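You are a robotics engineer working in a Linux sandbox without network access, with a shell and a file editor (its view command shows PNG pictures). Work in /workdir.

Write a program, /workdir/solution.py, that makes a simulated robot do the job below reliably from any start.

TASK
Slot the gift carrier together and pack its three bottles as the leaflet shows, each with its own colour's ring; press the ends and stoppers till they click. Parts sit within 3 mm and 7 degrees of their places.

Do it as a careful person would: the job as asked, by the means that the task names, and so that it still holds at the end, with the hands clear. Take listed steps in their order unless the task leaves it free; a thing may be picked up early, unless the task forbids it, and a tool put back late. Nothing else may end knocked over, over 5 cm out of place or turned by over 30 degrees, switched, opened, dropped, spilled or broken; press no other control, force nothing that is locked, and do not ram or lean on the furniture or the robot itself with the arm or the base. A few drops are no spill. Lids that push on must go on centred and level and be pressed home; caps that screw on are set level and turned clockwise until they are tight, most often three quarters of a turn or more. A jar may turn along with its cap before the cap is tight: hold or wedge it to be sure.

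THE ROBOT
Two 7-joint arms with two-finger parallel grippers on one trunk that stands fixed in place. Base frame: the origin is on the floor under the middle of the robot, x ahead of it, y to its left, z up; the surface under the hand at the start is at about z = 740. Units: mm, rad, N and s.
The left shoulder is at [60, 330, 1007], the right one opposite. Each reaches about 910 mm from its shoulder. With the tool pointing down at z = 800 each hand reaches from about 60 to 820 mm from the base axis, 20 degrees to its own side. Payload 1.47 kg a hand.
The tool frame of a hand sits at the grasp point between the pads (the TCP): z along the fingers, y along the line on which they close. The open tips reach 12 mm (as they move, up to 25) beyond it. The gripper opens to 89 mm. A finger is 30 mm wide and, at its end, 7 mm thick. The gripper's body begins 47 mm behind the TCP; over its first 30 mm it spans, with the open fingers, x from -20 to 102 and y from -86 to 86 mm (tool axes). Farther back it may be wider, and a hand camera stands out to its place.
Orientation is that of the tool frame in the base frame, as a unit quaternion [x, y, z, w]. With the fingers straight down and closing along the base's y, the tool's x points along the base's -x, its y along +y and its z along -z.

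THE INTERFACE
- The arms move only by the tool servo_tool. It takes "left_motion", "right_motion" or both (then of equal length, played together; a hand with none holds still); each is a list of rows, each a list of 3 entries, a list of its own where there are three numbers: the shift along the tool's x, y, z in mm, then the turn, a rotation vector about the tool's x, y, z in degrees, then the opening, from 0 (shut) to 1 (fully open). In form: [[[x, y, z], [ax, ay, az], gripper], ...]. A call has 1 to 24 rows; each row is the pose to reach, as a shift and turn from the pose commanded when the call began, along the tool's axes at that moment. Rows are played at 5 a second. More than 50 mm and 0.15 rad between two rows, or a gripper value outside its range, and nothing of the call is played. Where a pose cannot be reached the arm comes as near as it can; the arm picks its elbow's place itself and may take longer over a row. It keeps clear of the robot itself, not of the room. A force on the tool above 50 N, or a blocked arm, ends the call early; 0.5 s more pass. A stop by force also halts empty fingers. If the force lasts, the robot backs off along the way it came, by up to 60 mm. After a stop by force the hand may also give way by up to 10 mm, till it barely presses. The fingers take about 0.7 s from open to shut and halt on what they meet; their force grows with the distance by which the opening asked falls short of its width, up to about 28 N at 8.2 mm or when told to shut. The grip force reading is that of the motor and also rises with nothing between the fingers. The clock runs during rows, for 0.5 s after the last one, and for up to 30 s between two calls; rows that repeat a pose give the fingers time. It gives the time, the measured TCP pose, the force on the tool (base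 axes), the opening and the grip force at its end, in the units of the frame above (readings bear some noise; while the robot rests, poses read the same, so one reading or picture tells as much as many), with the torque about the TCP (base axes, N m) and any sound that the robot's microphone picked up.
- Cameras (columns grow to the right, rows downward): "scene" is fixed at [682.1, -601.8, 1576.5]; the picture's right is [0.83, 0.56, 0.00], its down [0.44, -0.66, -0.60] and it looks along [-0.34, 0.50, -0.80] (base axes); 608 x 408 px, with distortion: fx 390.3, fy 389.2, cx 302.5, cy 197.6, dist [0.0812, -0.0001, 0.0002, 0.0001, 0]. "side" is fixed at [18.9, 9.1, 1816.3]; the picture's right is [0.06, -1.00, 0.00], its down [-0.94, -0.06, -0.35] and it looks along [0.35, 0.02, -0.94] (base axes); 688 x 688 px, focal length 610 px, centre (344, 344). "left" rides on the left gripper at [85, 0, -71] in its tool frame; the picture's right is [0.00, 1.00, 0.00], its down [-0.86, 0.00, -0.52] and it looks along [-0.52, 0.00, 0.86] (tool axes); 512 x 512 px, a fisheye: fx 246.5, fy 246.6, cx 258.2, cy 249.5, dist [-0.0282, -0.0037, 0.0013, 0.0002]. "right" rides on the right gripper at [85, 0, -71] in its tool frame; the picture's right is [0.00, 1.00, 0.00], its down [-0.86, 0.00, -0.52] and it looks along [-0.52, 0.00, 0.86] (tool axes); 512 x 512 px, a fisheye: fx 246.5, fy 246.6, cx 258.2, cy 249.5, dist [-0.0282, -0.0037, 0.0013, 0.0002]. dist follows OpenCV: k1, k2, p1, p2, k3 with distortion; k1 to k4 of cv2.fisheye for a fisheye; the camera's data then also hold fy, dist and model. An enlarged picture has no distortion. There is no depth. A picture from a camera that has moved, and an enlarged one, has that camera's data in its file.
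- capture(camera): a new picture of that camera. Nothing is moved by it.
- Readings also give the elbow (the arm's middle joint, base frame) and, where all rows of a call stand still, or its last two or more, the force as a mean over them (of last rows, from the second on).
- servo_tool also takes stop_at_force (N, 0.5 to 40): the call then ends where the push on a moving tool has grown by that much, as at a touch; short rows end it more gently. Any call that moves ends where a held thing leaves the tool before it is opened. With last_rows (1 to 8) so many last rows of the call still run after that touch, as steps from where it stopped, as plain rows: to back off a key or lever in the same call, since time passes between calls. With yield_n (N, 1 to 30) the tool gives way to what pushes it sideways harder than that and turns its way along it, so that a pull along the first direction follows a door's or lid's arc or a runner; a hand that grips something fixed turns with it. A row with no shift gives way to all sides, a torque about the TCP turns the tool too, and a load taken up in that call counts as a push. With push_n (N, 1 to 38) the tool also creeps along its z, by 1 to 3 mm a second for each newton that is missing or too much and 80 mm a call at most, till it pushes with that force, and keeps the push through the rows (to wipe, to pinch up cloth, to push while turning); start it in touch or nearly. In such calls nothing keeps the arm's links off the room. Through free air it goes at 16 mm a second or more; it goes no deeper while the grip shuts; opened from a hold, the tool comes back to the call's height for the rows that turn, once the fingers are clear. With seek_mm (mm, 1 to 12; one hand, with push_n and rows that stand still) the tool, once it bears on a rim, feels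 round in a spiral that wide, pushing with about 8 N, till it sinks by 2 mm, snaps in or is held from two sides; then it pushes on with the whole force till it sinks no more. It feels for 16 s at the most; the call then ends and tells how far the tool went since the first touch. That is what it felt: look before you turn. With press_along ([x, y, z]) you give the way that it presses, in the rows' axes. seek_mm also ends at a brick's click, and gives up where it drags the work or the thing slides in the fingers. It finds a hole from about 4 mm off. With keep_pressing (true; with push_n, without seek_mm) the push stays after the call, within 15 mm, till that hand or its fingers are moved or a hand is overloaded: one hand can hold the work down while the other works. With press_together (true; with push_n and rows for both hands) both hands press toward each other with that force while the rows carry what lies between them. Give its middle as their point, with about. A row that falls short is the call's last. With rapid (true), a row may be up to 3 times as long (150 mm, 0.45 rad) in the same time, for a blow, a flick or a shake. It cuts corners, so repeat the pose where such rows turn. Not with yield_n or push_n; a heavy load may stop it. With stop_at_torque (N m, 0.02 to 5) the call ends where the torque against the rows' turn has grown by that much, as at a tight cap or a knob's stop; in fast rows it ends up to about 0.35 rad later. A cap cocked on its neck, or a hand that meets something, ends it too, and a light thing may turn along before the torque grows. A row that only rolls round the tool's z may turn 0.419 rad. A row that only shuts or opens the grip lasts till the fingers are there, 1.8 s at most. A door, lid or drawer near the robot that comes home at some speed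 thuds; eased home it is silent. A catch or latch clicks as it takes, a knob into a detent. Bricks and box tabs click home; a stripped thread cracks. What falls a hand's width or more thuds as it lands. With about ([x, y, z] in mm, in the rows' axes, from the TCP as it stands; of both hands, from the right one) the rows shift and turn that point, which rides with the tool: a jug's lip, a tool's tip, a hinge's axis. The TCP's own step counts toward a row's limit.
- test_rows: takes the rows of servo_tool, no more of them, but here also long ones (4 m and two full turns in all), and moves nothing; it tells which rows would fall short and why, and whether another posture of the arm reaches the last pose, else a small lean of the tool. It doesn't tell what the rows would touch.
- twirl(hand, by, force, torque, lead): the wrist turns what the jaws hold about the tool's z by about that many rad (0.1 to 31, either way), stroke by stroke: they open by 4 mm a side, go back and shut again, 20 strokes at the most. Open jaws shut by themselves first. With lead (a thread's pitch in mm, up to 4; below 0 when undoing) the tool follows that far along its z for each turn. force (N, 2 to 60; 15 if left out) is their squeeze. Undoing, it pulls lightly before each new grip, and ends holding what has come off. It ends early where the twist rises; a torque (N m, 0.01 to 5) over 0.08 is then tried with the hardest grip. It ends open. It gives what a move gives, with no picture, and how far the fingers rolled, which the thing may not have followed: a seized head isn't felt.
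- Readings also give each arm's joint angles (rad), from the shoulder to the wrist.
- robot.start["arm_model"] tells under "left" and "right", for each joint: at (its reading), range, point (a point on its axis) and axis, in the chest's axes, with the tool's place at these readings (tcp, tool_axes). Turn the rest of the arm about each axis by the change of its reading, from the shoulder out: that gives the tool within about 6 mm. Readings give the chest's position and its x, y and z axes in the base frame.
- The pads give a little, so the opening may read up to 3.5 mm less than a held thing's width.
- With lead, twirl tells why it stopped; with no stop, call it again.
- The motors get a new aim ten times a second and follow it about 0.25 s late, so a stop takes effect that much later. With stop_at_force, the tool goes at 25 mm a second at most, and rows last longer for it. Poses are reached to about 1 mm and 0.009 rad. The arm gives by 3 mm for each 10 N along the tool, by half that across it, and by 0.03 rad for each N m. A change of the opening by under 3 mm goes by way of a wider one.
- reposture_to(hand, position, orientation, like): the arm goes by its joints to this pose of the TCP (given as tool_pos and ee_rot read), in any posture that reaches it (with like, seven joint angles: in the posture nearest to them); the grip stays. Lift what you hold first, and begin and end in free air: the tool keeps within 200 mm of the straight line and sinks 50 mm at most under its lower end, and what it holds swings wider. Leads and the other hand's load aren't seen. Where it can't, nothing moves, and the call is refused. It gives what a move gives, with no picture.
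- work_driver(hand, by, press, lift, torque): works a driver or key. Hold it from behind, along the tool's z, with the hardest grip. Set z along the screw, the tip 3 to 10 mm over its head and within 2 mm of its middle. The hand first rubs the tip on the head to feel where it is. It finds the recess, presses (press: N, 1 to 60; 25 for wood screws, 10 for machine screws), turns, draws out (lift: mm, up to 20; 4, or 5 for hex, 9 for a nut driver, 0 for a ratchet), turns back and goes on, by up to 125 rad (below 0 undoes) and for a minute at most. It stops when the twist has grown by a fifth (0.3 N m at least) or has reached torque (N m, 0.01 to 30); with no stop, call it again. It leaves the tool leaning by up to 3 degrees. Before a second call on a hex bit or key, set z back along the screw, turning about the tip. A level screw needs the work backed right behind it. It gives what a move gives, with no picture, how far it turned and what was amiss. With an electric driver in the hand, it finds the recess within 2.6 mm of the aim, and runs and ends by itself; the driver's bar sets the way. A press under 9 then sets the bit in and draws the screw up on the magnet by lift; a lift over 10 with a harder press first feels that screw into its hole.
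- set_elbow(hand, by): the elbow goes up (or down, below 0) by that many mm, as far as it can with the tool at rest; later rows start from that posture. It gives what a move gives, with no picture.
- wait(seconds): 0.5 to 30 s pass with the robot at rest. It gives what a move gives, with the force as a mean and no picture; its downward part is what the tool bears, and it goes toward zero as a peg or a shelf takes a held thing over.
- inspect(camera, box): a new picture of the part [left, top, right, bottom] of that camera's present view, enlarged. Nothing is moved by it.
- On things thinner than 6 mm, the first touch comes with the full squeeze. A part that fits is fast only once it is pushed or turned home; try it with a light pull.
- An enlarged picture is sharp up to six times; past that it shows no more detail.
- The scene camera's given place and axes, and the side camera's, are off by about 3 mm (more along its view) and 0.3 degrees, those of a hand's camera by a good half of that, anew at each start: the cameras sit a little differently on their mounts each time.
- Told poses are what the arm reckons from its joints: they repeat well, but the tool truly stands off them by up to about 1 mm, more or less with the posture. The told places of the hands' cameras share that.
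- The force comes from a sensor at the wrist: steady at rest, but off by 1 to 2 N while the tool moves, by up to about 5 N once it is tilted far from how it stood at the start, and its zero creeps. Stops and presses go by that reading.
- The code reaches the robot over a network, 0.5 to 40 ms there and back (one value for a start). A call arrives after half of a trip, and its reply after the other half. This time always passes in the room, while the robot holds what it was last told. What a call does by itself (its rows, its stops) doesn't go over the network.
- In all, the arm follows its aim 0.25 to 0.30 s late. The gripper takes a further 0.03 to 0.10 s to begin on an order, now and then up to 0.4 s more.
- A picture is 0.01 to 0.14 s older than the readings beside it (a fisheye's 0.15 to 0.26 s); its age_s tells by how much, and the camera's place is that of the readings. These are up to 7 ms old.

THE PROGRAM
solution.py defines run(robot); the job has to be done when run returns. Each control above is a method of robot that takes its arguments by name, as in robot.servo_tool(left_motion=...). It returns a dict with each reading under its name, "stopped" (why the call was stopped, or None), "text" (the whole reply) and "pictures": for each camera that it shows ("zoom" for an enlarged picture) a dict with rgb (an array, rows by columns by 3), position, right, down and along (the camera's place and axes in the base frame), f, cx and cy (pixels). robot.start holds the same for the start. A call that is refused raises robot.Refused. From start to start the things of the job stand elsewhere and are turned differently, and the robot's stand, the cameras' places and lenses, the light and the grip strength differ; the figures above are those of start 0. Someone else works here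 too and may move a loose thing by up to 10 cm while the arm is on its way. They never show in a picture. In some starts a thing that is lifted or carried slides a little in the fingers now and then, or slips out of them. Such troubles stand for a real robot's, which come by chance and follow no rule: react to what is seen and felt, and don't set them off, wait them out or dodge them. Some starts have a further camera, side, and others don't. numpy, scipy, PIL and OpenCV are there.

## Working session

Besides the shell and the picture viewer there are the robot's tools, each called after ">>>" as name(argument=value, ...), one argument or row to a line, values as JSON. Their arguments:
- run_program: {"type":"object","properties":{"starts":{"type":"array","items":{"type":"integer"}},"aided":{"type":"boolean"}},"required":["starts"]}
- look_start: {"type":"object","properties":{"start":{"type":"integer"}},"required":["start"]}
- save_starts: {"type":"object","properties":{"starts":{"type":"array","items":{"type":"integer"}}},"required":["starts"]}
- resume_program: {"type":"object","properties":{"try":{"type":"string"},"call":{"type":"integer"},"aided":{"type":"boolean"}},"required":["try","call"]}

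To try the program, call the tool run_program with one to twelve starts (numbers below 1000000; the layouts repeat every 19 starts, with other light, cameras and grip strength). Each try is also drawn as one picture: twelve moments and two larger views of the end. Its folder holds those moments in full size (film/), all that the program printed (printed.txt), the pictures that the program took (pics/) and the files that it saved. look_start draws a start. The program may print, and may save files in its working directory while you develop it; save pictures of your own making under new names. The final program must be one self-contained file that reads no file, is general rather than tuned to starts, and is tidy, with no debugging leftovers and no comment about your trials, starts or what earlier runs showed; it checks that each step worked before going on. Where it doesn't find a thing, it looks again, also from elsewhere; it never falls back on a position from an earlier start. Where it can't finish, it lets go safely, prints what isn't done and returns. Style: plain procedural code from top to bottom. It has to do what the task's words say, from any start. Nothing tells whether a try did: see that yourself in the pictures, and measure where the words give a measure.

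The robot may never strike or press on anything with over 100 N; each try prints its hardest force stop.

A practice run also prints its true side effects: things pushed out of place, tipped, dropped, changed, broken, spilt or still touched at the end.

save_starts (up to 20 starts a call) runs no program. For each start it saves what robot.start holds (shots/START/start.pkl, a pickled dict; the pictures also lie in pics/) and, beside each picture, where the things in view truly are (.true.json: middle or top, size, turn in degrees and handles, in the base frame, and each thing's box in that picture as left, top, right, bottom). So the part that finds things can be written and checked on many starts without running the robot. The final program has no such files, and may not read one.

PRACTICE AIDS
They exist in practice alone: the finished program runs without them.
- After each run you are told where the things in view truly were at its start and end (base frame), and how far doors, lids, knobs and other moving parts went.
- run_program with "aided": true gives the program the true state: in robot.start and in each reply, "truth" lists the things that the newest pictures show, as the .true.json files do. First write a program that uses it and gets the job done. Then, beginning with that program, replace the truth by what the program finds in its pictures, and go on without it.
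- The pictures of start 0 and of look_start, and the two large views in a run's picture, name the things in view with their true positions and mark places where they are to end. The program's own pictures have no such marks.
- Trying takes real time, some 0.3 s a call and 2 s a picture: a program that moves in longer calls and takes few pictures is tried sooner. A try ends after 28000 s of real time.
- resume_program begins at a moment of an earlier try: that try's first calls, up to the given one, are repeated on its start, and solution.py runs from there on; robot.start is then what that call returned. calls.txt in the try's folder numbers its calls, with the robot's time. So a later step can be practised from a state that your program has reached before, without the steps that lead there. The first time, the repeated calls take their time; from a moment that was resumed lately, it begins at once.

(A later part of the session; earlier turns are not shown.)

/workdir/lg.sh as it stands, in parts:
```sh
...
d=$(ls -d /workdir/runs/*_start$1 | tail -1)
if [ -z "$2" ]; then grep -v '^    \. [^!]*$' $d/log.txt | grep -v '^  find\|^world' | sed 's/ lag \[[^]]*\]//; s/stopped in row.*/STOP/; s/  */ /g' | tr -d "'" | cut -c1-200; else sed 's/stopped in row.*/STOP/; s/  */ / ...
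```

```bash
cd /workdir && grep -n 'mount' runs/028_start53/log.txt runs/028_start49/log.txt runs/028_start45/log.txt runs/028_start50/log.txt; awk '/^STEP red bottle/{p=1} /^STEP yellow bottle/{p=0} p' runs/028_start53/log.txt | sed 's/stopped in row.*/STOP/; s/  */ /g' | tr -d "'" | cut -c1-200 | head -70
```

```text
runs/028_start53/log.txt:37:  mount right [ 2.   -1.23  2.03  0.02  0.1   0.03] (388.1,138.4,740.1,3.7) [1060, 832, 1060, 832, 1060, 832]
runs/028_start53/log.txt:46:  mount left [ 0.07 -0.72 -0.85 -0.09  0.04 -0.01] (387.7,138.4,740.0,4.0) [1060, 833, 1059, 833, 1060, 832]
runs/028_start49/log.txt:36:  mount right [-1.26  0.52 -1.    0.05  0.16  0.1 ] (444.3,64.3,740.0,89.8) [1060, 832, 1060, 832, 1060, 831]
runs/028_start49/log.txt:45:  mount left [ 1.55 -1.12 -1.22 -0.15  0.    0.01] (444.6,62.4,740.0,89.7) [1060, 832, 1060, 832, 1060, 832]
runs/028_start45/log.txt:39:  mount right [ 1.59 -0.68 -2.62 -0.19 -0.03 -0.03] (627.2,15.0,740.0,89.8) [1060, 921, 1060, 921, 1060, 921]
runs/028_start45/log.txt:48:  mount left [ 1.59  1.33 -0.73  0.22 -0.05 -0.05] (627.7,15.3,740.0,90.2) [1060, 876, 1060, 921, 1060, 843]
runs/028_start50/log.txt:36:  mount right [1.1  0.55 0.92 0.04 0.02 0.01] (410.0,-111.6,740.0,138.9) [1060, 832, 1060, 832, 1060, 832]
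runs/028_start50/log.txt:46:  mount left [-0.43  0.4   0.86  0.04 -0.07 -0.04] (410.0,-112.0,740.0,139.2) [1059, 832, 1059, 832, 1060, 832]
STEP red bottle [62.4 0. ] right tilt 14 at [ 0. 0. 131.] turn 345 open 42.0 drop 0.0 cost 7.3 621
 . 342 l n18 [ 340.3 429.8 1130.2] lag [ 0.3 0.2 -0.2 0. 0.1 0.3] F [-0.2 -0.2 -0.2] w 12.0 g 0.0
 . 346 r n13 [ 524.7 -182.4 937.2] lag [ 1.3 -0.2 0.8 -0.3 0.2 0. ] F [-0.3 0.3 0.5] w 41.5 g 0.0
 see v52 bottle 1 met 0.77 share 0.92 (529.1,-184.1,744.7) [ 0.1 -0.5 -0.9 0. 0. 0. ] err [-0.8 0.8 -1.3]
 . 347 r n3 [ 524.1 -183.4 937.1] lag [ 0.9 0.5 -0.2 -0.2 0.2 0. ] F [-0.6 0.5 0.7] w 41.5 g 0.1
 see v53 bottle 1 met 0.85 share 0.94 (529.0,-184.2,744.2) [-0.1 -0.1 -0.5 0. 0. 0. ] err [-0.9 0.7 -1.8]
 . 350 r n6 force=7 [ 524.4 -183.6 898.9] lag [ 1. 0.5 0.7 -0.1 -0.3 0. ] F [-0.4 0.2 0.6] w 41.5 g 0.1
 . 351 r n4 [ 524.5 -183.5 899. ] lag [ 1.1 0.4 0.6 -0.2 -0.2 0. ] F [-0.4 0.4 0.8] w 25.2 g 27.6
 . 353 r n7 force=20 [ 523.7 -183.4 927.1] lag [ 0.1 0.4 0.2 -0. -0.3 0. ] F [-0.6 0.5 -1.6] w 25.2 g 27.6
 . 357 r n18 [ 418.7 140.1 1134.4] lag [ 0.9 0.5 -0.1 0.3 -0.1 0.1] F [-0.4 0.1 -0.9] w 25.2 g 27.8
 see v55 floor 7 met 0.88 share 0.96 (389.4,138.7,740.5,3.5) [-0.8 -0.4 0.3 0.1 0.1 -0.1] err [-0.6 -0.3 0.5]
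 . 359 r n7 [ 417.7 139.6 1006.2] lag [ 0.3 0.6 0.1 0.2 -0. 0.1] F [-0.6 0.1 -1.3] w 25.2 g 27.8
 . 361 r n5 [447.3 141.7 987.7] lag [ 0. 0.4 0. 0.1 -0. 0.1] F [-1.5 0.6 -1.6] w 25.2 g 27.9
 see v56 floor 7 met 0.82 share 1.00 (389.0,138.6,740.4,3.4) [-0.5 -0.1 0.1 0. 0.1 -0.2] err [-1. -0.4 0.4]
 held v56 bottle [0.9 0.93 0.65 0.85 0.89] [-1.4 0.1 0.4 -0.1 2.4 -0. ] err [ 0.6 0. -2.6]
 . 362 r n2 [449.5 142. 984.6] lag [ 0.8 0.1 -0.2 0.2 0.3 -0.1] F [-0.8 0. -1.1] w 25.2 g 27.7
 . 363 r n2 [448.2 141.3 984.4] lag [ 0.6 0.4 0.1 0.1 0.2 -0.1] F [-0.6 0.3 -1.1] w 25.2 g 28.2
 . 365 r n5 force=4.0 [448.1 141.9 978.2] lag [ 0.7 -0.3 -1.7 -0.3 -0.2 -0.1] F [-0.3 -0.4 2.3] w 25.2 g 27.8
 feel [0. 0.] [-0.95 -0.89 3.06]
 . 366 r n19 force=8.0 [448.1 141.6 977.9] lag [ 14.9 -0.3 -71.6 -0.4 -0.1 0. ] F [-0.4 0.5 -0.2] w 25.2 g 27.6 ! STOP
 home? 66.1 False
 . 367 r n4 force=12 [447.7 141.8 988.4] lag [-0.4 -0.2 -0.2 0. 0. 0. ] F [-0.5 0.4 -1. ] w 25.2 g 27.7
 . 368 r n3 [448. 142.5 988.3] lag [-0.8 -0.5 -0.2 0.2 0.3 -0.1] F [-0.6 0.1 -1.2] w 25.2 g 27.8
 see v57 floor 7 met 0.84 share 1.00 (389.2,138.5,740.1,3.4) [ 0.3 -0.1 -0.1 0. 0.1 0.1] err [-0.8 -0.5 0.1]
 held v57 bottle [0.94 0.91 0.69 0.86 0.89] [-0.3 0. 0.2 0. -0.4 0. ] err [ 0.5 -0.2 -2.5] tilt 3
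 . 370 r n2 [449.2 142.3 984.5] lag [ 0.2 -0.3 -0.1 0.1 -0.2 0.1] F [-0.6 0. -1.1] w 25.2 g 27.8
 . 371 r n5 force=4.0 [449.1 142.1 977.6] lag [ 0.3 -0. -1.2 0.2 -0.2 0.1] F [-0.2 0.3 1.3] w 25.2 g 27.9
 feel [0. 0.] [-0.63 0.57 3.74]
 . 372 r n19 force=8.0 [449.5 142.2 977.2] lag [ 15. -0.3 -70.2 0.1 -0.2 -0. ] F [-0.3 0.1 0.2] w 25.2 g 28.0 ! STOP
 home? 65.4 False
 . 374 r n4 force=12 [448.5 142.6 988.3] lag [-1. -0.5 -0.2 0.1 0.1 0. ] F [-0.4 0.2 -1.5] w 25.2 g 28.1
 . 375 r n3 [448.3 141.7 988.3] lag [-0.7 0.3 -0.1 -0.1 0.3 -0. ] F [-0.4 0.3 -1.2] w 25.2 g 28.3
 see v58 floor 7 met 0.82 share 1.00 (389.4,138.4,740.0,3.4) [ 0.2 -0. -0.1 0. 0.1 -0. ] err [-0.6 -0.6 0. ]
 held v58 bottle [0.92 0.86 0.65 0.86 0.9 ] [-0. -0.1 0.2 0.1 -0.2 0. ] err [ 2.3 0.9 -3.7] tilt 4
 . 376 r n2 [448.3 141.6 984.7] lag [-0.8 0.3 -0.5 0.1 0.1 -0. ] F [-0.6 0.3 -1.5] w 25.2 g 28.4
 . 378 r n6 force=4.0 [448.7 142.2 977.2] lag [-0. -0.3 -0.7 0.1 0.1 -0. ] F [-0.3 0.4 1.1] w 25.2 g 28.4
 feel [0. 0.] [-0.11 0.43 4.2 ]
 . 379 r n19 force=8.0 [449. 142.1 977. ] lag [ 14.8 -0.3 -69.4 0.2 0.2 -0. ] F [ 0.1 0.8 -0.6] w 25.2 g 28.0 ! STOP
 home? 65.1 False
 . 380 r n4 force=12 [448.9 141.5 988. ] lag [-0.2 0.6 0.4 -0.1 -0.1 -0. ] F [-0.6 -0.1 -1.4] w 25.2 g 27.7
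 . 382 r n3 [448.9 141.4 987.8] lag [-0.4 0.5 0.5 0.1 0.1 -0. ] F [-0.4 0. -1.5] w 25.2 g 28.1
 see v59 floor 7 met 0.82 share 1.00 (389.4,138.4,740.1,3.4) [-0. -0.1 0.1 0. 0.1 0. ] err [-0.6 -0.6 0.1]
 held v59 bottle [0.89 0.86 0.62 0.86 0.89] [-0.1 -0.1 0.1 0.1 -0.2 0. ] err [ 2.5 0.8 -3.3] tilt 5
 . 383 r n2 [449. 141.8 983.9] lag [-0.2 0.1 0.7 -0.1 -0.4 -0. ] F [-0.7 -0.1 -1.2] w 25.2 g 27.9
 . 384 r n2 [449.5 142.6 984.6] lag [-0.6 -0.3 -0.3 -0.1 -0.2 -0. ] F [-0.6 0.1 -1.1] w 25.2 g 28.3
 . 386 r n6 force=4.0 [449.8 141.7 976.9] lag [-0.1 0.7 -0.5 -0.1 -0.1 -0. ] F [-0.3 0.2 -0.9] w 25.2 g 28.2
 feel [0. 0.] [ 0.04 -0.61 4.71]
 . 387 r n19 force=8.0 [450.8 142.4 976.8] lag [ 15.4 0.3 -68.6 -0.1 -0.2 -0. ] F [0.1 0.3 0.9] w 25.2 g 27.9 ! STOP
 home? 64.7 False
 . 388 r n4 force=12 [449.2 142.6 988. ] lag [-1.7 -0.3 0.3 -0.1 -0. -0. ] F [-0.6 0.6 -1.5] w 25.2 g 27.8
 . 394 r n18 [ 524.5 -183.9 1071.4] lag [-1.7 0.8 -0.4 -0. 0.2 0.3] F [-0.8 0.1 -1.4] w 25.2 g 28.1
 . 396 r n8 [ 524.3 -183.3 934.9] lag [-2.2 0.3 -0. -0. 0.2 0.3] F [-0.4 -0.1 -1.4] w 25.2 g 27.8
 held v60 bottle [0.45 0.79 0.66 0.88 0.9 ] [ 3.7 0.2 -2.1 -0.3 -5.7 -0.1] err [-0.7 0.4 -0.1] tilt 5
 . 397 r n4 [ 521.8 -182.5 910.7] lag [-1. 0.4 -0. 0.3 0. 0. ] F [-0.5 0.4 -1. ] w 25.2 g 28.0
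 . 398 r n2 [ 522.8 -182.9 910.8] lag [-0.4 0. -0. 0.2 -0.1 0. ] F [-0.7 0.4 -1.1] w 25.2 g 28.1
 . 400 r n5 force=4.0 [ 522.7 -183.3 902.4] lag [-0.4 0.4 0.4 0.1 -0.1 0. ] F [-0.8 0.4 -1.2] w 25.2 g 27.8
 feel [0. 0.] [-0.08 -0.2 5.57]
 . 402 r n10 force=2.5 [ 522.9 -183.3 898.7] lag [ 1.2 0.4 -4.1 0.1 -0.1 0. ] F [-0.4 0.1 -0.9] w 25.2 g 28.2 ! STOP
 . 403 r n4 [ 522.9 -183.3 898.8] lag [ 0. -0. -0.1 -0. 0. -0. ] F [-0.5 0.3 0.7] w 32.5 g 0.0
 . 404 r n4 [ 522.9 -183. 936.3] lag [-0. -0.3 -0.2 -0. 0. -0. ] F [-0.4 0.3 0.6] w 32.5 g 0.1
 see v61 bottle 1 met 0.94 share 0.94 (529.5,-185.3,743.4) [ 0.7 -0.7 -0.8 0. 0. -0. ] err [-1.3 -0.4 -2.6]
 . 408 r n16 [ 339. -448.9 1130. ] lag [-1. -1.1 0. -0.3 0.1 0.3] F [0.1 0.3 0. ] w 32.5 g 0.0
 . 411 l n9 [ 383.3 228. 1105.3] lag [-0.4 0.4 -0.4 -0. -0.1 0.1] F [-0.7 0. -0.5] w 88.5 g 0.1
 elbow left 24 [-136.1, 357.9, 1229.0]
 . 415 l n8 [ 382.6 47.7 1105.1] lag [-1.1 0.7 -0.5 0. 0.2 0. ] F [-0.5 0. -0.3] w 88.5 g 0.1
 elbow left 19 [-27.1, 362.1, 1289.9]
 CARRIER [0.65 0.42 0.19 0.27 0.32 0.25 0.25] (389.6,139.1,740.6,3.7)
STEP red bottle [62.4 0. ] right tilt 14 at [ 0. 0. 131.] turn 0 open 42.0 drop 0.0 cost 7.3 696
 . 422 l n14 [ 340.2 430.2 1130.1] lag [ 0.2 -0.2 -0.1 -0.3 0.1 0.2] F [-0.6 -0.4 -0.4] w 88.5 g 0.1
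 elbow left 16 [-64.9, 353.1, 1276.0]
```

```bash
cd /workdir && awk '/^STEP red ring/{p=1} /^STEP yellow ring/{p=0} p' runs/028_start49/log.txt | sed 's/stopped in row.*/STOP/; s/  */ /g' | tr -d "'" | cut -c1-200 | head -60
```

```text
STEP red ring [62.4 0. ] right tilt 0 at [0. 0. 2.] turn 345 open 62.0 drop 5.0 cost 6.8 719
 . 445 r n20 [ 434.8 -449.7 939.8] lag [ 1.2 0. -0. 0.2 0.3 -0.1] F [-0.1 0.1 0.3] w 62.4 g 0.2
 see v67 ring 1 met 0.90 share 1.00 (433.5,-449.5,740.6) [-0.1 -0.2 0.3 0. 0. 0. ] err [ 0.5 -0.5 0.6]
 . 447 r n8 [ 434.1 -449.9 791.9] lag [ 0.6 0.2 -0.1 0.2 0.3 -0.1] F [-0.2 0. 0.5] w 62.4 g 0.1
 see v68 ring 1 met 0.89 share 1.00 (433.6,-449.4,740.5) [ 0. 0.1 -0.2 0. 0. 0. ] err [ 0.6 -0.4 0.5]
 . 449 r n5 force=7 [ 434.6 -449.5 765.9] lag [ 1. -0.2 -0.2 -0.2 -0.3 -0.1] F [-0.2 0.1 0.7] w 62.4 g 0.0
 . 450 r n4 [ 434.5 -449.4 765.7] lag [ 0.9 -0.2 -0. -0.2 -0.3 -0.1] F [0. 0.1 0.6] w 45.6 g 27.8
 . 452 r n7 force=20 [ 434.4 -449.4 794. ] lag [ 0.6 -0.2 -0.3 -0.1 -0.2 -0.1] F [-0.3 0.1 0.4] w 45.6 g 28.1
 . 458 r n24 [ 444.8 119.6 1004.3] lag [ 0.9 -0.6 0. -0.1 0.2 -0. ] F [-0.4 0.2 0.4] w 45.6 g 27.2
 . 459 r n1 [ 445.1 119.1 1004. ] lag [ 0.4 -0.3 0.3 -0.1 0.2 -0. ] F [0. 0.1 0.3] w 45.6 g 27.6
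 see v70 floor 10 met 0.86 share 0.91 (445.0,63.3,740.0,90.0) [ 0.2 -0.4 -0.1 -0. 0.1 0.5] err [ 1. -0.7 0. ]
 . 460 r n4 [445.1 119. 953.3] lag [ 0.2 0.2 0.9 0.2 -0.1 -0. ] F [0.2 0. 0.4] w 45.6 g 28.1
 . 462 r n4 [445.4 126.4 937.4] lag [-0.4 0.5 0.8 0.2 -0.1 -0. ] F [-0.1 0. 0.4] w 45.6 g 27.7
 see v71 floor 10 met 0.90 share 0.96 (445.3,62.8,739.8,90.1) [-0.5 -0.2 -0.2 0. 0. 0.1] err [ 1.3 -1.2 -0.2]
 see v71 bottle 1 met 0.00 share 0.00 (445.2,125.2,755.8) [ 0. 0. -0. 0. -0. -0.] err [-0.8 -0.7 -0.2]
 held v71 ring [ 0.91 0. -0.02 0.88 0.87] [-0.2 0. -0.2 -0. -0. -0. ] err [0.4 0.3 0.4] tilt 1
 . 463 r n2 [445.3 126.5 933.3] lag [ 0.1 0.1 0.5 0.2 -0.2 0.1] F [-0.1 -0.1 0.6] w 45.6 g 27.4
 . 465 r n6 force=3.0 [445.4 126.5 925.2] lag [ 0.1 0.2 0.5 0.1 -0.1 0. ] F [-0.1 0. 0.5] w 45.6 g 27.9
 feel [0. 0.] [ 0.04 -0.11 5.59]
 . 466 r n9 force=3.0 [445.3 126.3 912.6] lag [ -0.2 0.1 -18.3 0.2 -0.1 0. ] F [0. 0. 0.8] w 45.6 g 28.5 ! STOP
 home? 23.8 False
 . 468 r n7 force=12 [444.7 126.5 938. ] lag [ 0.2 -0.6 -0.2 -0.1 -0.1 0. ] F [-0.2 0.1 0.1] w 45.6 g 28.0
 . 469 r n3 [444.7 126.4 937.9] lag [ 0. -0.5 -0.1 -0.5 -0. 0.1] F [ 0.1 -0.3 0.2] w 45.6 g 27.9
 see v72 floor 10 met 0.90 share 1.00 (444.9,62.8,739.6,90.0) [-0.1 0.4 -0.3 0. 0. -0. ] err [ 0.9 -1.2 -0.4]
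 see v72 bottle 1 met 0.00 share 0.00 (444.8,125.2,755.5) [0. 0. 0. 0. 0. 0.] err [-1.1 -0.8 -0.5]
 held v72 ring [ 0.91 0.96 -0.02 0.83 0.87] [-0. -0.1 5.9 -0. -0.6 -0. ] err [-0.1 0.2 -5. ]
 . 470 r n2 [444.6 126.3 939.9] lag [-0. -0.3 -0.4 -0.3 0.1 0. ] F [-0.2 -0.1 0.4] w 45.6 g 27.7
 . 472 r n6 force=3.0 [444.4 126.3 931.4] lag [ 0. -0.4 0.2 -0.2 0.1 0. ] F [-0.3 0.1 0.6] w 45.6 g 27.8
 feel [0. 0.] [0.08 0.38 5.07]
 . 474 r n9 force=3.0 [444.8 126.4 912.4] lag [ 0.2 -0. -12.8 -0.2 0.1 0. ] F [-0.1 -0.3 1.3] w 45.6 g 27.5 ! STOP
 home? 17.9 False
 . 476 r n8 force=12 [444.5 126.4 943.2] lag [-0. -0.3 0.3 0. -0. 0. ] F [-0.1 -0.2 0.4] w 45.6 g 28.0
 . 477 r n3 [444.5 126.4 943. ] lag [ 0.1 -0.4 0.5 0.1 -0.3 0. ] F [-0.5 -0.3 0.6] w 45.6 g 27.6
 see v73 floor 10 met 0.80 share 0.88 (444.6,62.8,739.6,89.9) [ 0. 0.2 -0.2 0. 0.1 -0.1] err [ 0.6 -1.2 -0.4]
 see v73 bottle 1 met 0.00 share 0.00 (444.8,125.2,755.5) [ 0. 0. 0. -0. 0. -0.] err [-1.2 -0.7 -0.5]
 held v73 ring [ 0.61 0.59 -0.02 0.86 0.68] [ 0. 0. -6. -0. 1.6 -0. ] err [-0.6 0.7 1. ]
 . 479 r n2 [445.1 126.6 933.2] lag [ 0.1 0.3 0.3 -0. 0.2 -0.1] F [-0.3 -0.2 0.2] w 45.6 g 27.8
 . 480 r n5 force=3.0 [445.5 126.5 924.8] lag [ 0. 0.6 0.6 -0. 0.2 -0.1] F [-0.1 0. 0.4] w 45.6 g 28.1
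 feel [0. 0.] [ 0.13 -0.68 5.67]
 . 482 r n9 force=3.0 [445.1 126.4 913. ] lag [ -0.5 0.2 -18.9 -0. 0.2 -0.1] F [-0.2 0.4 0.4] w 45.6 g 27.8 ! STOP
 home? 24.5 False
 . 484 r n6 force=12 [444.3 126.8 938.1] lag [ 0.4 -0.8 -0.6 0.1 -0.2 -0. ] F [0.1 0. 0.6] w 45.6 g 27.9
 . 485 r n3 [444.4 126.8 937.4] lag [ 0.3 -0.4 0.1 0.2 -0.2 -0.1] F [-0.1 0. 0.4] w 45.6 g 28.0
 see v74 floor 10 met 0.95 share 0.93 (444.6,63.0,739.4,90.0) [ 0.2 -0. -0.4 0. 0. 0.1] err [ 0.6 -1. -0.6]
 see v74 bottle 1 met 0.00 share 0.00 (444.7,125.4,755.4) [ 0. 0. 0. -0. 0. 0.] err [-1.3 -0.6 -0.6]
 held v74 ring [ 0.88 0. -0.02 0.84 -0.02] [ 0. -0. 0. 0. 0. 0.] err [-0.7 0.7 0.4] tilt 1
 . 486 r n2 [444.7 126.9 933.2] lag [ 0.4 -0. 0.2 0.2 -0.2 -0. ] F [0.1 0. 0.3] w 45.6 g 28.2
 . 488 r n6 force=3.0 [444.6 126.8 925.2] lag [ 0.2 -0.1 0.2 0.2 -0.1 -0. ] F [0.2 0.2 0.3] w 45.6 g 27.9
 feel [0. 0.] [0.23 0.24 5.21]
 . 489 r n9 force=3.0 [444.7 126.7 913.1] lag [ -0.4 -0.1 -19.5 0. 0. -0. ] F [-0.1 -0.2 0.8] w 45.6 g 27.9 ! STOP
 home? 24.7 False
 . 491 r n6 force=12 [444.8 126.4 937.7] lag [-0.3 0.1 -0.3 0.1 -0.1 -0. ] F [-0.1 0.1 0.4] w 45.6 g 27.6
 . 497 r n22 [ 433.7 -449.9 942.1] lag [-0.8 0.4 -2. -0.3 0.2 0.2] F [0.2 0.1 0.5] w 45.6 g 28.2
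 . 499 r n8 [ 433.6 -450.4 802.3] lag [-0.8 0.9 -1.8 -0.3 0.2 0.2] F [-0.4 0. 0.3] w 45.6 g 28.2
 held v75 ring [0.82 0.78 0.47 0.76 0.78] [-0.1 0.1 -0. -0. -0.3 -0. ] err [ 0.5 -0.3 1.3] tilt 1
 . 500 r n3 [ 434.3 -450.5 781.2] lag [-0.1 0.9 -1.7 -0.3 -0. 0.2] F [0. 0.2 0.3] w 45.6 g 28.1
 . 501 r n2 [ 435.1 -448.6 781.2] lag [ 0.1 -0.3 -1.3 -0.2 -0. 0. ] F [-0.3 0. 0.2] w 45.6 g 28.1
 . 502 r n2 [ 434.6 -449.6 781.2] lag [ 0. -0.1 -1. -0.2 -0. 0.1] F [0. 0. 0.4] w 45.6 g 27.8
 . 504 r n5 force=4.0 [ 434.6 -450.1 773.3] lag [ 0.1 0.4 -0.8 -0.1 -0. 0.1] F [-0.1 0. 0.5] w 45.6 g 28.1
 feel [0. 0.] [ 0.09 -0.59 3.19]
```

```bash
cd /workdir && for s in 49 53; do echo == $s; awk '/^STEP red ring/{p=1} /^STEP.*stopper/{p=0} p' runs/028_start$s/log.txt | grep -B1 -E '^STEP|home\?' | grep -v '^--' | sed 's/stopped in row.*/STOP/; s/  */ /g' | tr -d "'" | cut -c1-150; done; cat src/d_plan.py | sed -n 1,200p
```

```text
== 49
STEP red ring [62.4 0. ] right tilt 0 at [0. 0. 2.] turn 345 open 62.0 drop 5.0 cost 6.8 719
 . 466 r n9 force=3.0 [445.3 126.3 912.6] lag [ -0.2 0.1 -18.3 0.2 -0.1 0. ] F [0. 0. 0.8] w 45.6 g 28.5 ! STOP
 home? 23.8 False
 . 474 r n9 force=3.0 [444.8 126.4 912.4] lag [ 0.2 -0. -12.8 -0.2 0.1 0. ] F [-0.1 -0.3 1.3] w 45.6 g 27.5 ! STOP
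 home? 17.9 False
 . 482 r n9 force=3.0 [445.1 126.4 913. ] lag [ -0.5 0.2 -18.9 -0. 0.2 -0.1] F [-0.2 0.4 0.4] w 45.6 g 27.8 ! STOP
 home? 24.5 False
 . 489 r n9 force=3.0 [444.7 126.7 913.1] lag [ -0.4 -0.1 -19.5 0. 0. -0. ] F [-0.1 -0.2 0.8] w 45.6 g 27.9 ! STOP
 home? 24.7 False
 CARRIER [0.58 0.58 0.28 0.3 0.31 0.24 0.22] (444.5,63.0,740.0,89.6)
STEP red ring [62.4 0. ] right tilt 14 at [7. 0. 5.] turn 60 open 62.0 drop 5.0 cost 8.7 798
 . 553 r n10 force=3.0 [445.4 126.2 896. ] lag [-0.4 -0.3 -0.1 -0.1 -0. 0. ] F [0. 0.3 0.6] w 45.6 g 27.9
 home? 4.9 False
 . 556 r n3 [445.2 118.1 919.9] lag [-0.3 -0.3 -0.8 -0.1 -0. 0. ] F [0.1 0.3 0.7] w 52.4 g 0.1
STEP yellow ring [0. 0.] left tilt 0 at [0. 0. 2.] turn 315 open 62.0 drop 5.0 cost 4.9 825
 . 586 l n10 force=3.0 [445.8 64.7 893.3] lag [-0.2 -0.5 0.3 -0.1 -0.1 -0. ] F [ 0.4 -0.3 -0.4] w 44.5 g 27.6
 home? 4.4 False
 . 589 l n3 [445.1 64.8 917.8] lag [ 0.2 0.3 0. -0.1 0.2 0. ] F [ 0.3 -0.1 -0.7] w 52.9 g 0.1
STEP blue ring [-62.4 0. ] right tilt 0 at [0. 0. 2.] turn 0 open 62.0 drop 5.0 cost 8.8 857
 . 618 r n9 force=3.0 [445.6 0.9 893.4] lag [-0.1 0.7 0.1 0.1 -0. -0. ] F [-0.1 0.4 0.3] w 45.9 g 27.5
 home? 5.0 False
== 53
STEP red ring [62.4 0. ] left tilt 0 at [0. 0. 2.] turn 270 open 62.0 drop 5.0 cost 8.4 791
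 . 556 l n9 force=3.0 [453.4 142. 911.8] lag [ 0.7 0.3 -12.9 0.2 -0.1 -0.1] F [-1.2 0.5 0.7] w 46.0 g 27.7 ! STOP
 home? 17.8 False
 . 564 l n9 force=3.0 [452.4 142.8 911.9] lag [ -0.2 -0.1 -18.1 -0. 0.1 -0. ] F [-0.2 -0.4 -0.1] w 46.0 g 27.8 ! STOP
 home? 23.1 False
 . 571 l n10 force=3.0 [452.3 142.8 912. ] lag [ -0.7 -0.4 -18.6 -0. -0. 0.1] F [-1.2 0.2 0.1] w 46.0 g 27.1 ! STOP
 home? 23.5 False
 . 579 l n9 force=3.0 [453.5 142.1 913.1] lag [ -0.4 0.4 -20. -0.1 0.2 0.1] F [-0.3 -0.2 -0.2] w 46.0 g 28.2 ! STOP
 home? 25.3 False
 CARRIER [0.51 0.51 0.16 0.22 0.21 0.18 0.19] (389.1,138.9,740.3,4.1)
STEP red ring [62.4 0. ] left tilt 0 at [0. 0. 2.] turn 345 open 62.0 drop 5.0 cost 8.5 867
 . 634 l n9 force=3.0 [452.7 142.3 911.8] lag [ 0.1 -0. -17.4 -0.1 -0.1 -0. ] F [-0.4 0.3 0.2] w 44.8 g 27.7 ! STOP
 home? 22.8 False
 . 642 l n10 force=3.0 [452.2 143.1 911.3] lag [ -0.1 -0.7 -12.2 0.1 0.1 0. ] F [-0.2 0.3 0.1] w 44.8 g 28.3 ! STOP
 home? 16.9 False
 . 650 l n10 force=3.0 [455.4 141.9 912.4] lag [ -0.1 0.5 -17.6 0.1 0. 0. ] F [-0.1 -0.1 0.7] w 44.8 g 27.9 ! STOP
 home? 21.9 False
 . 658 l n10 force=3.0 [455.2 142.6 912.4] lag [ 0.2 0.1 -16.8 -0.1 0.3 0. ] F [-0.5 0. 0.9] w 44.8 g 27.4 ! STOP
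 home? 21.8 False
 CARRIER [0.6 0.18 0.6 0.27 0.22 0.25 0.23] (389.2,138.0,740.3,3.8)
STEP red ring [62.4 0. ] left tilt 0 at [0. 0. 2.] turn 0 open 62.0 drop 5.0 cost 8.5 950
 . 714 l n9 force=3.0 [452. 142.3 909. ] lag [ 0.2 0.2 -14.9 0.1 0.1 -0. ] F [-0.4 0.3 0.3] w 44.5 g 27.5 ! STOP
 home? 20.1 False
 . 723 l n10 force=3.0 [451.6 142.3 893.9] lag [-0. 0.1 -0.1 0.1 0.2 0. ] F [-1.3 0.2 0.6] w 44.5 g 27.4
 home? 5.0 False
 . 726 l n3 [443.6 141.3 918.2] lag [-0.1 0.6 0.1 0. -0.1 0. ] F [-0.3 0.4 -0.2] w 52.8 g 0.0
STEP yellow ring [0. 0.] right tilt 0 at [0. 0. 2.] turn 90 open 54.0 drop 5.0 cost 11.8 988
 . 755 r n9 force=3.0 [390.1 139.1 893.4] lag [-0.5 0.1 -0.3 0.1 0.1 0. ] F [ 0. -0.3 -0.2] w 46.0 g 27.6
 home? 5.5 False
 . 758 r n3 [390.6 138.7 919. ] lag [ 0.2 0.2 -0.5 0.2 0. 0. ] F [ 0.2 -0.2 -0.3] w 52.8 g 0.1
STEP blue ring [-62.4 0. ] right tilt 14 at [7. 0. 5.] turn 270 open 62.0 drop 5.0 cost 9.5 1017
 . 789 r n10 force=3.0 [327.2 135.5 896.1] lag [-0.3 0.1 -0.3 -0.1 -0. -0.2] F [ 0.8 -0.5 -0.4] w 44.5 g 27.7
 home? 4.7 False


# ---------------------------------------------------------------- room to move
# The room is a map of heights. Copy n of it has everything grown by n cells.

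MAP_CORNER, MAP_SIZE = np.array([-200.0, -1000.0]), (750, 1000)
SKINS = {kind: surface_points(shape["solids"], 1.4) for kind, shape in SHAPES.items()}
LOADS = {kind: surface_points(shape["solids"], 12.0) for kind, shape in SHAPES.items()}
CRUISE = 915.0
FINGERS_DOWN = np.diag([1.0, -1.0, -1.0, 1.0])


def map_cells(points):
    return tuple(np.clip(np.round((points[..., :2] - MAP_CORNER) / GRID).astype(int), 0, np.array(MAP_SIZE) - 1).T)


def room_maps(cell, without=()):
    heights = np.full(MAP_SIZE, cell["unseen"], np.float32)
    for thing in cell["things"]:
        if thing["state"] != "held" and not any(thing is other for other in without):
            points = carry(thing["pose"], SKINS[thing["kind"]])
            np.maximum.at(heights, map_cells(points), points[:, 2].astype(np.float32))
    back, left = map_cells(cell["table"][[1, 3]])
    heights[back:], heights[:, left:] = 3000, 3000
    for shoulder in SHOULDER.values():
        cv2.circle(heights, [int(index) for index in map_cells(shoulder)[::-1]], int(95 / GRID), 1150, -1)
    maps = [heights]
    for level in range(12):
        grown = cv2.dilate(maps[-1], cv2.getStructuringElement((cv2.MORPH_RECT, cv2.MORPH_CROSS)[level % 2], (3, 3)))
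        maps.append(grown + np.float32(GRID / 4) * (grown > TRAY_FLOOR + 2))
    return np.array(maps)


def clearance(maps, points):
    rows, columns = map_cells(points)
    return GRID * ((points[:, 2] > maps[:, rows, columns]).all(1).sum() - 1)


@lru_cache(None)
def hand_points(*widths):
    solids = [hand_solids(width) for width in widths]
    points = np.concatenate([surface_points(solids[0][:6], 9.0)]
                            + [surface_points(each[[6, 7, 11, 12]], 4.0) for each in solids]
                            + [surface_points(each[[8, 9, 10, 13, 14, 15]], 8.0) for each in solids])
    return points[(points[:, 2] > -112) | (np.abs(points[:, 0]) > 30)]


def tool_over(point, heading, tilt=0.0):
    """The tool with its camera toward the heading and its fingers leaning that way by the tilt."""
    return standing(*point, heading) @ turn(y=-tilt) @ FINGERS_DOWN


def bearing_from(hand, point):
    return np.degrees(np.arctan2(*(point[:2] - SHOULDER[hand][:2])[::-1]))


def arm_joints(hand, tool):
    """The wrist, the elbow at its highest, and how much farther the arm could stretch."""
    shoulder, fingers = SHOULDER[hand], tool[:3, 2]
    flange = tool[:3, 3] - 247 * fingers
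    outward = (flange - shoulder) * [1, 1, 0]
    wrist = flange - 76 * unit(outward - outward @ fingers * fingers)
    span, line = np.linalg.norm(wrist - shoulder), unit(wrist - shoulder)
    along = (297.7 ** 2 - 351.2 ** 2 + span ** 2) / (2 * span)
    elbow = shoulder + along * line + np.sqrt(max(297.7 ** 2 - along ** 2, 0)) * unit(UP - line[2] * line)
    folded = min((wrist - shoulder) @ unit(outward) - 110, span - 120,
                 np.linalg.norm((flange - shoulder * [1, -1, 1])[:2]) - 270)
    return wrist, elbow, min(649 - span, folded)


def arm_points(hand, tool):
    wrist, elbow, _ = arm_joints(hand, tool)
    angles = np.arange(12) * np.pi / 6
    sleeve = np.concatenate([np.c_[42 * np.cos(angles), 42 * np.sin(angles), np.full(12, z)] for z in (-150, -200, -250)])
    outer = unit(np.cross(UP, wrist - SHOULDER[hand])) * OUTWARD[hand]
    parts, asides = np.meshgrid(np.linspace(0, 0.8, 10), [-55, -20, 20, 55, 90, 120])
    drops = np.where(np.abs(asides) < 30, 55, 35)
    forearm = wrist + parts[..., None] * (elbow - wrist) + asides[..., None] * outer - drops[..., None] * UP
    points = np.concatenate([carry(tool, sleeve), forearm.reshape(-1, 3)])
    return points[np.linalg.norm((points - SHOULDER[hand])[:, :2], axis=1) > 130]


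def height_needed(maps, hand, tool, points):
    """How high the tool must be to pass here, with these points that ride with it."""
    points = np.concatenate([carry(tool, points), arm_points(hand, tool)])
    return tool[2, 3] + (maps[-1][map_cells(points)] + 14 - points[:, 2]).max()


def at_height(pose, height):
    return shift(z=height - pose[2, 3]) @ pose


def station_cost(maps, hand, tool, points):
    """How awkward it is to hold the tool there; infinite where it cannot be."""
    wrist, elbow, spare = arm_joints(hand, tool)
    roll = abs(wrap(yaw_of(tool) - bearing_from(hand, tool[:3, 3] - 247 * tool[:3, 2])))
    if spare < 14 or roll > 152:
        return np.inf
    room, arm_room = clearance(maps, carry(tool, points)), clearance(maps, arm_points(hand, tool))
    if room < 2 or arm_room < 6:
        return np.inf
    bend = np.degrees(np.arccos(unit(wrist - elbow) @ tool[:3, 2]))
    crossing = max(0.0, -OUTWARD[hand] * tool[1, 3]) / 250
    return 10 / room + 30 / arm_room + 40 / spare + (roll / 150) ** 4 + max(0.0, 28 - bend) / 8 + crossing


def route(maps, hand, start, goal, points, roll=None, least=5):
    """Poses that lead from start to goal, over everything and round the shoulder; None if there are none."""
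    ends = []
    for pose in (start, goal):
        bearing = bearing_from(hand, pose[:3, 3])
        ends.append(np.r_[bearing, np.linalg.norm((pose[:3, 3] - SHOULDER[hand])[:2]), pose[2, 3],
                          wrap(yaw_of(pose) - bearing), untwist(turn(z=-yaw_of(pose)) @ pose @ FINGERS_DOWN)[3:]])
    if roll is not None:
        ends[0][3] = roll + wrap(ends[0][3] - roll)
    change = ends[1] - ends[0]
    best = np.inf, None
    for pull, lateness in product((0, 70, -70, 150, -150, 250), (1, 3, 1 / 3)):
        length = np.linalg.norm((goal - start)[:2, 3]) * 1.2 + 3 * abs(pull) + 4 * np.abs(change[3:]).max()
        poses = []
        for part in np.linspace(0, 1, int(length / 16) + 2):
            bearing, radius, height = ends[0][:3] + part * change[:3]
            turned = 1 - (1 - part) ** (1 / lateness) if lateness < 1 else part ** lateness
            radius -= pull * min(1.0, 4 * part, 4 * (1 - part))
            heading, *lean = ends[0][3:] + turned * change[3:]
            poses.append(standing(*SHOULDER[hand][:2], height, bearing) @ standing(radius, 0, 0, heading)
                         @ turn(*lean) @ FINGERS_DOWN)
        needs = np.array([max(pose[2, 3], height_needed(maps, hand, pose, points)) for pose in poses])
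        needs = np.maximum(needs, np.maximum(np.r_[needs[1:], 0], np.r_[0, needs[:-1]]))
        needs = np.minimum(np.maximum.accumulate(needs), np.maximum.accumulate(needs[::-1])[::-1])
        lowest = max(pose[2, 3] - carry(pose, points)[:, 2].min() for pose in (start, goal))
        for cruise in (CRUISE + lowest, CRUISE + lowest - 70, 0):
            raised = [at_height(pose, max(height, cruise)) for pose, height in zip(poses, needs)]
            spare = min(arm_joints(hand, pose)[2] for pose in raised)
            if spare > 20:
                break
        cost = 60 / spare + needs.max() / 200 + abs(pull) / 150 + 0.3 * (lateness != 1)
        if spare > least and cost < best[0]:
            best = cost, raised
        if spare > 40 and needs.max() < 1200:
            break
    return best[1]


# ---------------------------------------------------------------- grips and places
# A hold says how a thing sits in the fingers. A plan is a hold with a hand and its ways to pick and to put.

# For each kind: its width, the height of the fingertips on it, and the places along it.
GRIPS = {"end": (9.0, 174.0, [0]), "side": (6.0, 24.0, [-23, -3]), "divider": (6.0, 24.0, [0]),
         "bottle": (26.0, 131.0, [0]), "ring": (46.0, 2.0, [0]), "stopper": (27.5, 13.5, [0]),
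         "peg": (13.0, 23.0, [0]), "bar": (16.0, 2.0, [0, -45, 45, -90, 90])}
# For each kind as it lies fallen: its width, the hand's heading, the fingertips' heights and their places.
FALLEN_GRIPS = {"end": (44.0, 90, [1.5, 3.5], [(0, -13), (0, 10), (0, -30)]),
                "side": (50.0, 0, [1.3, 2.8], [(60, 0), (-60, 0)]),
                "divider": (52.0, 0, [1.3, 2.8], [(36, 0), (-36, 0)]),
                "bar": (12.0, 0, [6.0, 9.0], [(0, 0), (50, 0), (-50, 0), (100, 0), (-100, 0)]),
                "bottle": (54.0, 90, [13.0], [(0, 0), (0, 20)]),
                "stopper": (17.6, 90, [6.0], [(0, 25.5)]), "peg": (6.0, 90, [2.0], [(0, 27)])}
TILTS = {0: 0.0, 14: 2.0, 27: 4.0, 38: 7.0, -14: 3.0, -27: 6.0}
BAR_TRAVEL = 236.0


def grip_pose(kind, along, tilt):
    """The tool in the thing's frame. A leaning finger's low corner stays near the same height."""
    width, tips, _ = GRIPS[kind]
    corner = np.sign(tilt) * min(10.0, abs(tilt) / 2) * (kind in ("ring", "stopper", "peg", "bar"))
    tips += (15.5 - abs(corner)) * np.sin(np.radians(abs(tilt))) * (corner != 0) * 0.8
    return tool_over((along, 0, tips), 0, tilt) @ shift(corner, 0, -finger_reach(width))


def holds_for(kind, lying=False, alongs=None):
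    if lying:
        (width, heading, heights, spots), turns = FALLEN_GRIPS[kind], [0]
        grips = [(inverse(LIES[kind]) @ tool_over((*spot, height), heading + flip) @ shift(z=-finger_reach(width)),
                  2 * (height - heights[0]) + np.hypot(*spot) / 50)
                 for height, spot, flip in product(heights, spots, (0, 180))]
    else:
        width, turns = GRIPS[kind][0], range(0, 360, 15 if kind in ROUND else 180)
        grips = [(grip_pose(kind, along, tilt), TILTS[tilt] + abs(along) / 100)
                 for tilt, along in product(TILTS, alongs or GRIPS[kind][2])]
    return [{"kind": kind, "width": width, "grip": grip, "turns": turns, "cost": cost} for grip, cost in grips]


def loaded_points(hold):
    return np.concatenate([hand_points(hold["width"])[::3], carry(inverse(hold["grip"]), LOADS[hold["kind"]])])


def rise_cost(maps, hand, tool, points):
    spare = arm_joints(hand, at_height(tool, max(tool[2, 3] + 40, height_needed(maps, hand, tool, points))))[2]
    return 15 / spare if spare > 8 else np.inf


def cheapest(options):
    return min(options, key=lambda option: option[0], default=(np.inf, None))


def best_pick(maps, hand, thing, hold):
    width, options = hold["width"], []
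    load = hand_points(width) if thing["state"] == "shown" else loaded_points(hold)
    for angle in hold["turns"]:
```

```bash
cd /workdir && sed -n 200,377p src/d_plan.py
```

```text
    for angle in hold["turns"]:
        tool = thing["pose"] @ turn(z=angle) @ hold["grip"]
        for gap, extra in ((16.0, 0.0), (8.0, 1.5)):
            cost = station_cost(maps, hand, tool, hand_points(width + gap, width)) + extra
            if cost < np.inf:
                options.append((cost + rise_cost(maps, hand, tool, load), {"turn": angle, "opening": width + gap}))
    return cheapest(options)


def best_place(maps, hand, hold, place):
    """A place holds the thing's pose there, the gate's offset from that, and heights to let go at."""
    grip, fingers, load, options = hold["grip"], hand_points(hold["width"] + 7), loaded_points(hold), []
    for angle in hold["turns"]:
        seat = place["pose"] @ turn(z=angle)
        gate = shift(*(place["pose"][:3, :3] @ place["gate"])) @ seat
        if place.get("threaded"):
            stages = [seat @ shift(np.sign(grip[0, 3]) * back) for back in np.linspace(0, BAR_TRAVEL, 7)]
            gate = stages[-1] @ shift(np.sign(grip[0, 3]) * 15)
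            cost = max(station_cost(maps, hand, stage @ grip, fingers[fingers[:, 2] < -15]) for stage in stages)
            options.append((cost + rise_cost(maps, hand, gate @ grip, load), {"seat": seat, "gate": gate, "drop": 0}))
        for drop in place["drops"]:
            cost = station_cost(maps, hand, shift(z=drop) @ seat @ grip, fingers) + (drop - place["drops"][0]) / 10
            if cost < np.inf:
                cost += rise_cost(maps, hand, gate @ grip, load) + place.get("shun", np.zeros(3)) @ (seat @ grip)[:3, 0]
                options.append((cost, {"seat": seat, "gate": gate, "drop": drop}))
    return cheapest(options)


def plan_move(cell, thing, place, helper=None):
    """The least awkward way to take the thing to the place, or None. A helper is a hand that holds it up."""
    if fallen(thing) and not fallen(place):
        return plan_handover(cell, thing, place)
    maps, options = room_maps(cell, [thing]), []
    pick_maps = room_maps(dict(cell, things=cell["things"] + [helper]), [thing]) if helper else maps
    place_maps = room_maps(cell, [thing] + place["beside"]) if place.get("beside") else maps
    hands = [hand for hand in HANDS if not helper or hand != helper["hand"]]
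    for hold, hand in product(holds_for(thing["kind"], fallen(thing), place.get("alongs")), hands):
        if any(option["cost"] < hold["cost"] + 3.5 for option in options):
            continue
        cost, take = best_pick(pick_maps, hand, thing, hold)
        if cost < np.inf:
            more, put = best_place(place_maps, hand, hold, place)
            if more < np.inf:
                options.append(dict(hold, **take, **put, cost=hold["cost"] + cost + more, hand=hand))
    for plan in sorted(options, key=lambda option: option["cost"])[:8]:
        start = shift(z=30) @ thing["pose"] @ turn(z=plan["turn"]) @ plan["grip"]
        if route(maps, plan["hand"], start, plan["gate"] @ plan["grip"], loaded_points(plan), least=11):
            return plan
    return None


def showing_poses(maps, hand, hold):
    """Where a hand may be ready with a fallen thing, fingers down, and then show it upright to the other hand."""
    facing, load, options = turn(z=90 - 90 * OUTWARD[hand]), loaded_points(hold), []
    for x, y in product((390, 470), (0, 70, -70)):
        ready, shown = facing @ turn(x=90) @ hold["grip"], facing @ hold["grip"]
        ready[:3, 3], shown[:3, 3] = (x, y + 250 * OUTWARD[hand], CRUISE), (x, y, CRUISE)
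        swing = [ready @ twist(part * untwist(inverse(ready) @ shown)) for part in np.linspace(0, 1, 7)]
        height = max(CRUISE + 30, max(height_needed(maps, hand, pose, load) for pose in swing) + 10)
        ready, shown = at_height(ready, height), at_height(shown, height)
        options.append((station_cost(maps, hand, ready, load) + height / 60 + abs(y) / 100, ready, shown))
    return [poses for cost, *poses in sorted(options, key=lambda option: option[0])[:3] if cost < np.inf]


def plan_handover(cell, thing, place):
    """A plan for the hand that takes over a fallen thing, with the plan for its helper in it; or None."""
    maps, options = room_maps(cell, [thing]), []
    for hand, hold in product(HANDS, holds_for(thing["kind"], True)):
        cost, take = best_pick(maps, hand, thing, hold)
        if cost < np.inf:
            options.append(dict(hold, **take, cost=hold["cost"] + cost, hand=hand))
    for first in sorted(options, key=lambda option: option["cost"]):
        for ready, shown in showing_poses(maps, first["hand"], first):
            upright = dict(thing, pose=shown @ inverse(first["grip"]), state="shown")
            world = dict(cell, things=[upright if other is thing else other for other in cell["things"]])
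            plan = plan_move(world, upright, place, dict(new_thing("hand", None, shown), hand=first["hand"]))
            if plan:
                return dict(plan, cost=plan["cost"] + first["cost"], helper=dict(first, ready=ready, shown=shown))
    return None


def can_take(cell, thing):
    maps = room_maps(cell, [thing])
    return any(best_pick(maps, hand, thing, hold)[0] < np.inf
               for hold, hand in product(holds_for(thing["kind"], fallen(thing)), HANDS))


def can_place(cell, kind, place):
    maps = room_maps(cell, place.get("beside", []))
    hands = HANDS[:1] if kind in ("end", "divider") else HANDS
    return any(best_place(maps, hand, hold, place)[0] < np.inf
               for hold, hand in product(holds_for(kind, False, place.get("alongs")), hands))


def room_on_ground(cell, maps, kind, pose):
    """The room round such a thing if it lay there; below zero where it could not."""
    points = carry(pose, LOADS[kind])
    ground = points[:, 2].min()
    points = points[points[:, 2] < ground + 30] * [1, 1, 0] + (ground + 2.5) * UP
    near, _, right, _ = cell["table"]
    if points[:, 0].min() < near + 8 or points[:, 1].min() < right + 8 or maps[0][map_cells(points)].min() < ground - 3:
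        return -GRID
    return clearance(maps, points)


def distance_to_carrier(floor, points):
    return np.linalg.norm(np.maximum(np.abs(carry(inverse(floor["pose"]), points)[:, :2]) - [112, 46], 0), axis=1).min()


def free_spots(cell, thing, floors):
    """Poses in which to set the thing down as it is, away from the carrier, the handiest first."""
    kind, maps, spots = thing["kind"], room_maps(cell, [thing]), []
    near, _, right, left = cell["table"]
    lie, apart = LIES[kind] if fallen(thing) else np.eye(4), 130 if kind == "bottle" else 75
    corners = [max(near + 40, 280), right + 40, 0], [720, left - 130, 360]
    for x, y, yaw in np.random.default_rng(0).uniform(*corners, (5000, 3)):
        pose = standing(x, y, ground_under(cell["things"], (x, y, 0)), yaw) @ lie
        room = room_on_ground(cell, maps, kind, pose)
        if room >= 16 and all(distance_to_carrier(floor, carry(pose, LOADS[kind])) > apart for floor in floors):
            spots.append((np.hypot(x - 480, 0.6 * y) + 12 * (24 - room), pose))
    chosen = []
    for _, pose in sorted(spots, key=lambda spot: spot[0]):
        if len(chosen) < 30 and all(np.linalg.norm((pose - other)[:2, 3]) > 35 for other in chosen):
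            chosen.append(pose)
    return chosen


def carrier_steps():
    """Kind, colour and pose on the floor of each part, in the leaflet's order."""
    cells = dict(zip(BOTTLE_ORDER, (62.4, 0.0, -62.4)))
    outer_first = sorted(cells, key=lambda colour: -abs(cells[colour]))
    return ([("end", "light", standing(x, 0, 5, 90)) for x in (94.5, -94.5)]
            + [("side", "light", standing(0, y, 23.5)) for y in (31, -31)]
            + [("divider", "dark", standing(x, 0, 33.5, 90)) for x in (31.25, -31.25)]
            + [("bottle", colour, standing(cells[colour], 0, 16)) for colour in outer_first]
            + [("ring", colour, standing(cells[colour], 0, 124)) for colour in cells]
            + [("stopper", "dark", standing(x, 0, 154)) for x in cells.values()]
            + [("bar", "dark", standing(0, 0, 192))]
            + [("peg", "green", standing(x, 0, 186)) for x in (106.6, -106.6)])


def place_on_carrier(things, kind, seat):
    floor = of_kind(things, "floor")[0]["pose"]
    inward = inverse(seat)[:3, :3] @ [-np.sign(seat[0, 3]), 0, 0]
    place = {"pose": floor @ seat, "gate": np.array([0.0, 0.0, 35.0]), "drops": [0.0]}
    if kind == "side":
        place["gate"] = np.array([0.0, 16 * np.sign(seat[1, 3]), 76.0])
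    if kind == "divider":
        place.update(gate=31 * inward + 62 * UP, beside=[end for end in of_kind(things, "end") if end["state"] == "set"])
    if kind == "bottle":
        place["gate"] = 30 * inward + 95 * UP
    if kind == "ring":
        place.update(gate=8 * inward + 65 * UP, drops=[5.0, 12.0, 20.0])
    if kind == "bar":
        place.update(threaded=True, alongs=[-117, 117], drops=[])
    if kind == "peg":
        place.update(gate=45 * UP - 8 * inward, drops=[9.0, 11.5], shun=floor[:3, :3] @ inward)
    return place


def plan_step(cell, kind, colour, seat):
    """The best plan for a step, and the loose thing that it takes."""
    place = place_on_carrier(cell["things"], kind, seat)
    loose = [thing for thing in of_kind(cell["things"], kind, colour) if thing["state"] == "loose"]
    plans = [(plan_move(cell, thing, place), thing) for thing in loose]
    return min(plans, key=lambda option: option[0]["cost"] if option[0] else np.inf, default=(None, None))


def rehearse(cell):
    """Goes through the rest of the job in thought. Yields each step that has no plan: its world, thing and place."""
    world = dict(cell, things=[dict(thing, real=thing) for thing in cell["things"]])
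    for kind, colour, seat in cell["steps"]:
        plan, thing = plan_step(world, kind, colour, seat)
        place = place_on_carrier(world["things"], kind, seat)
        if thing and not plan:
            yield world, thing, place
        if thing:
            thing.update(pose=place["pose"], state="set")
```

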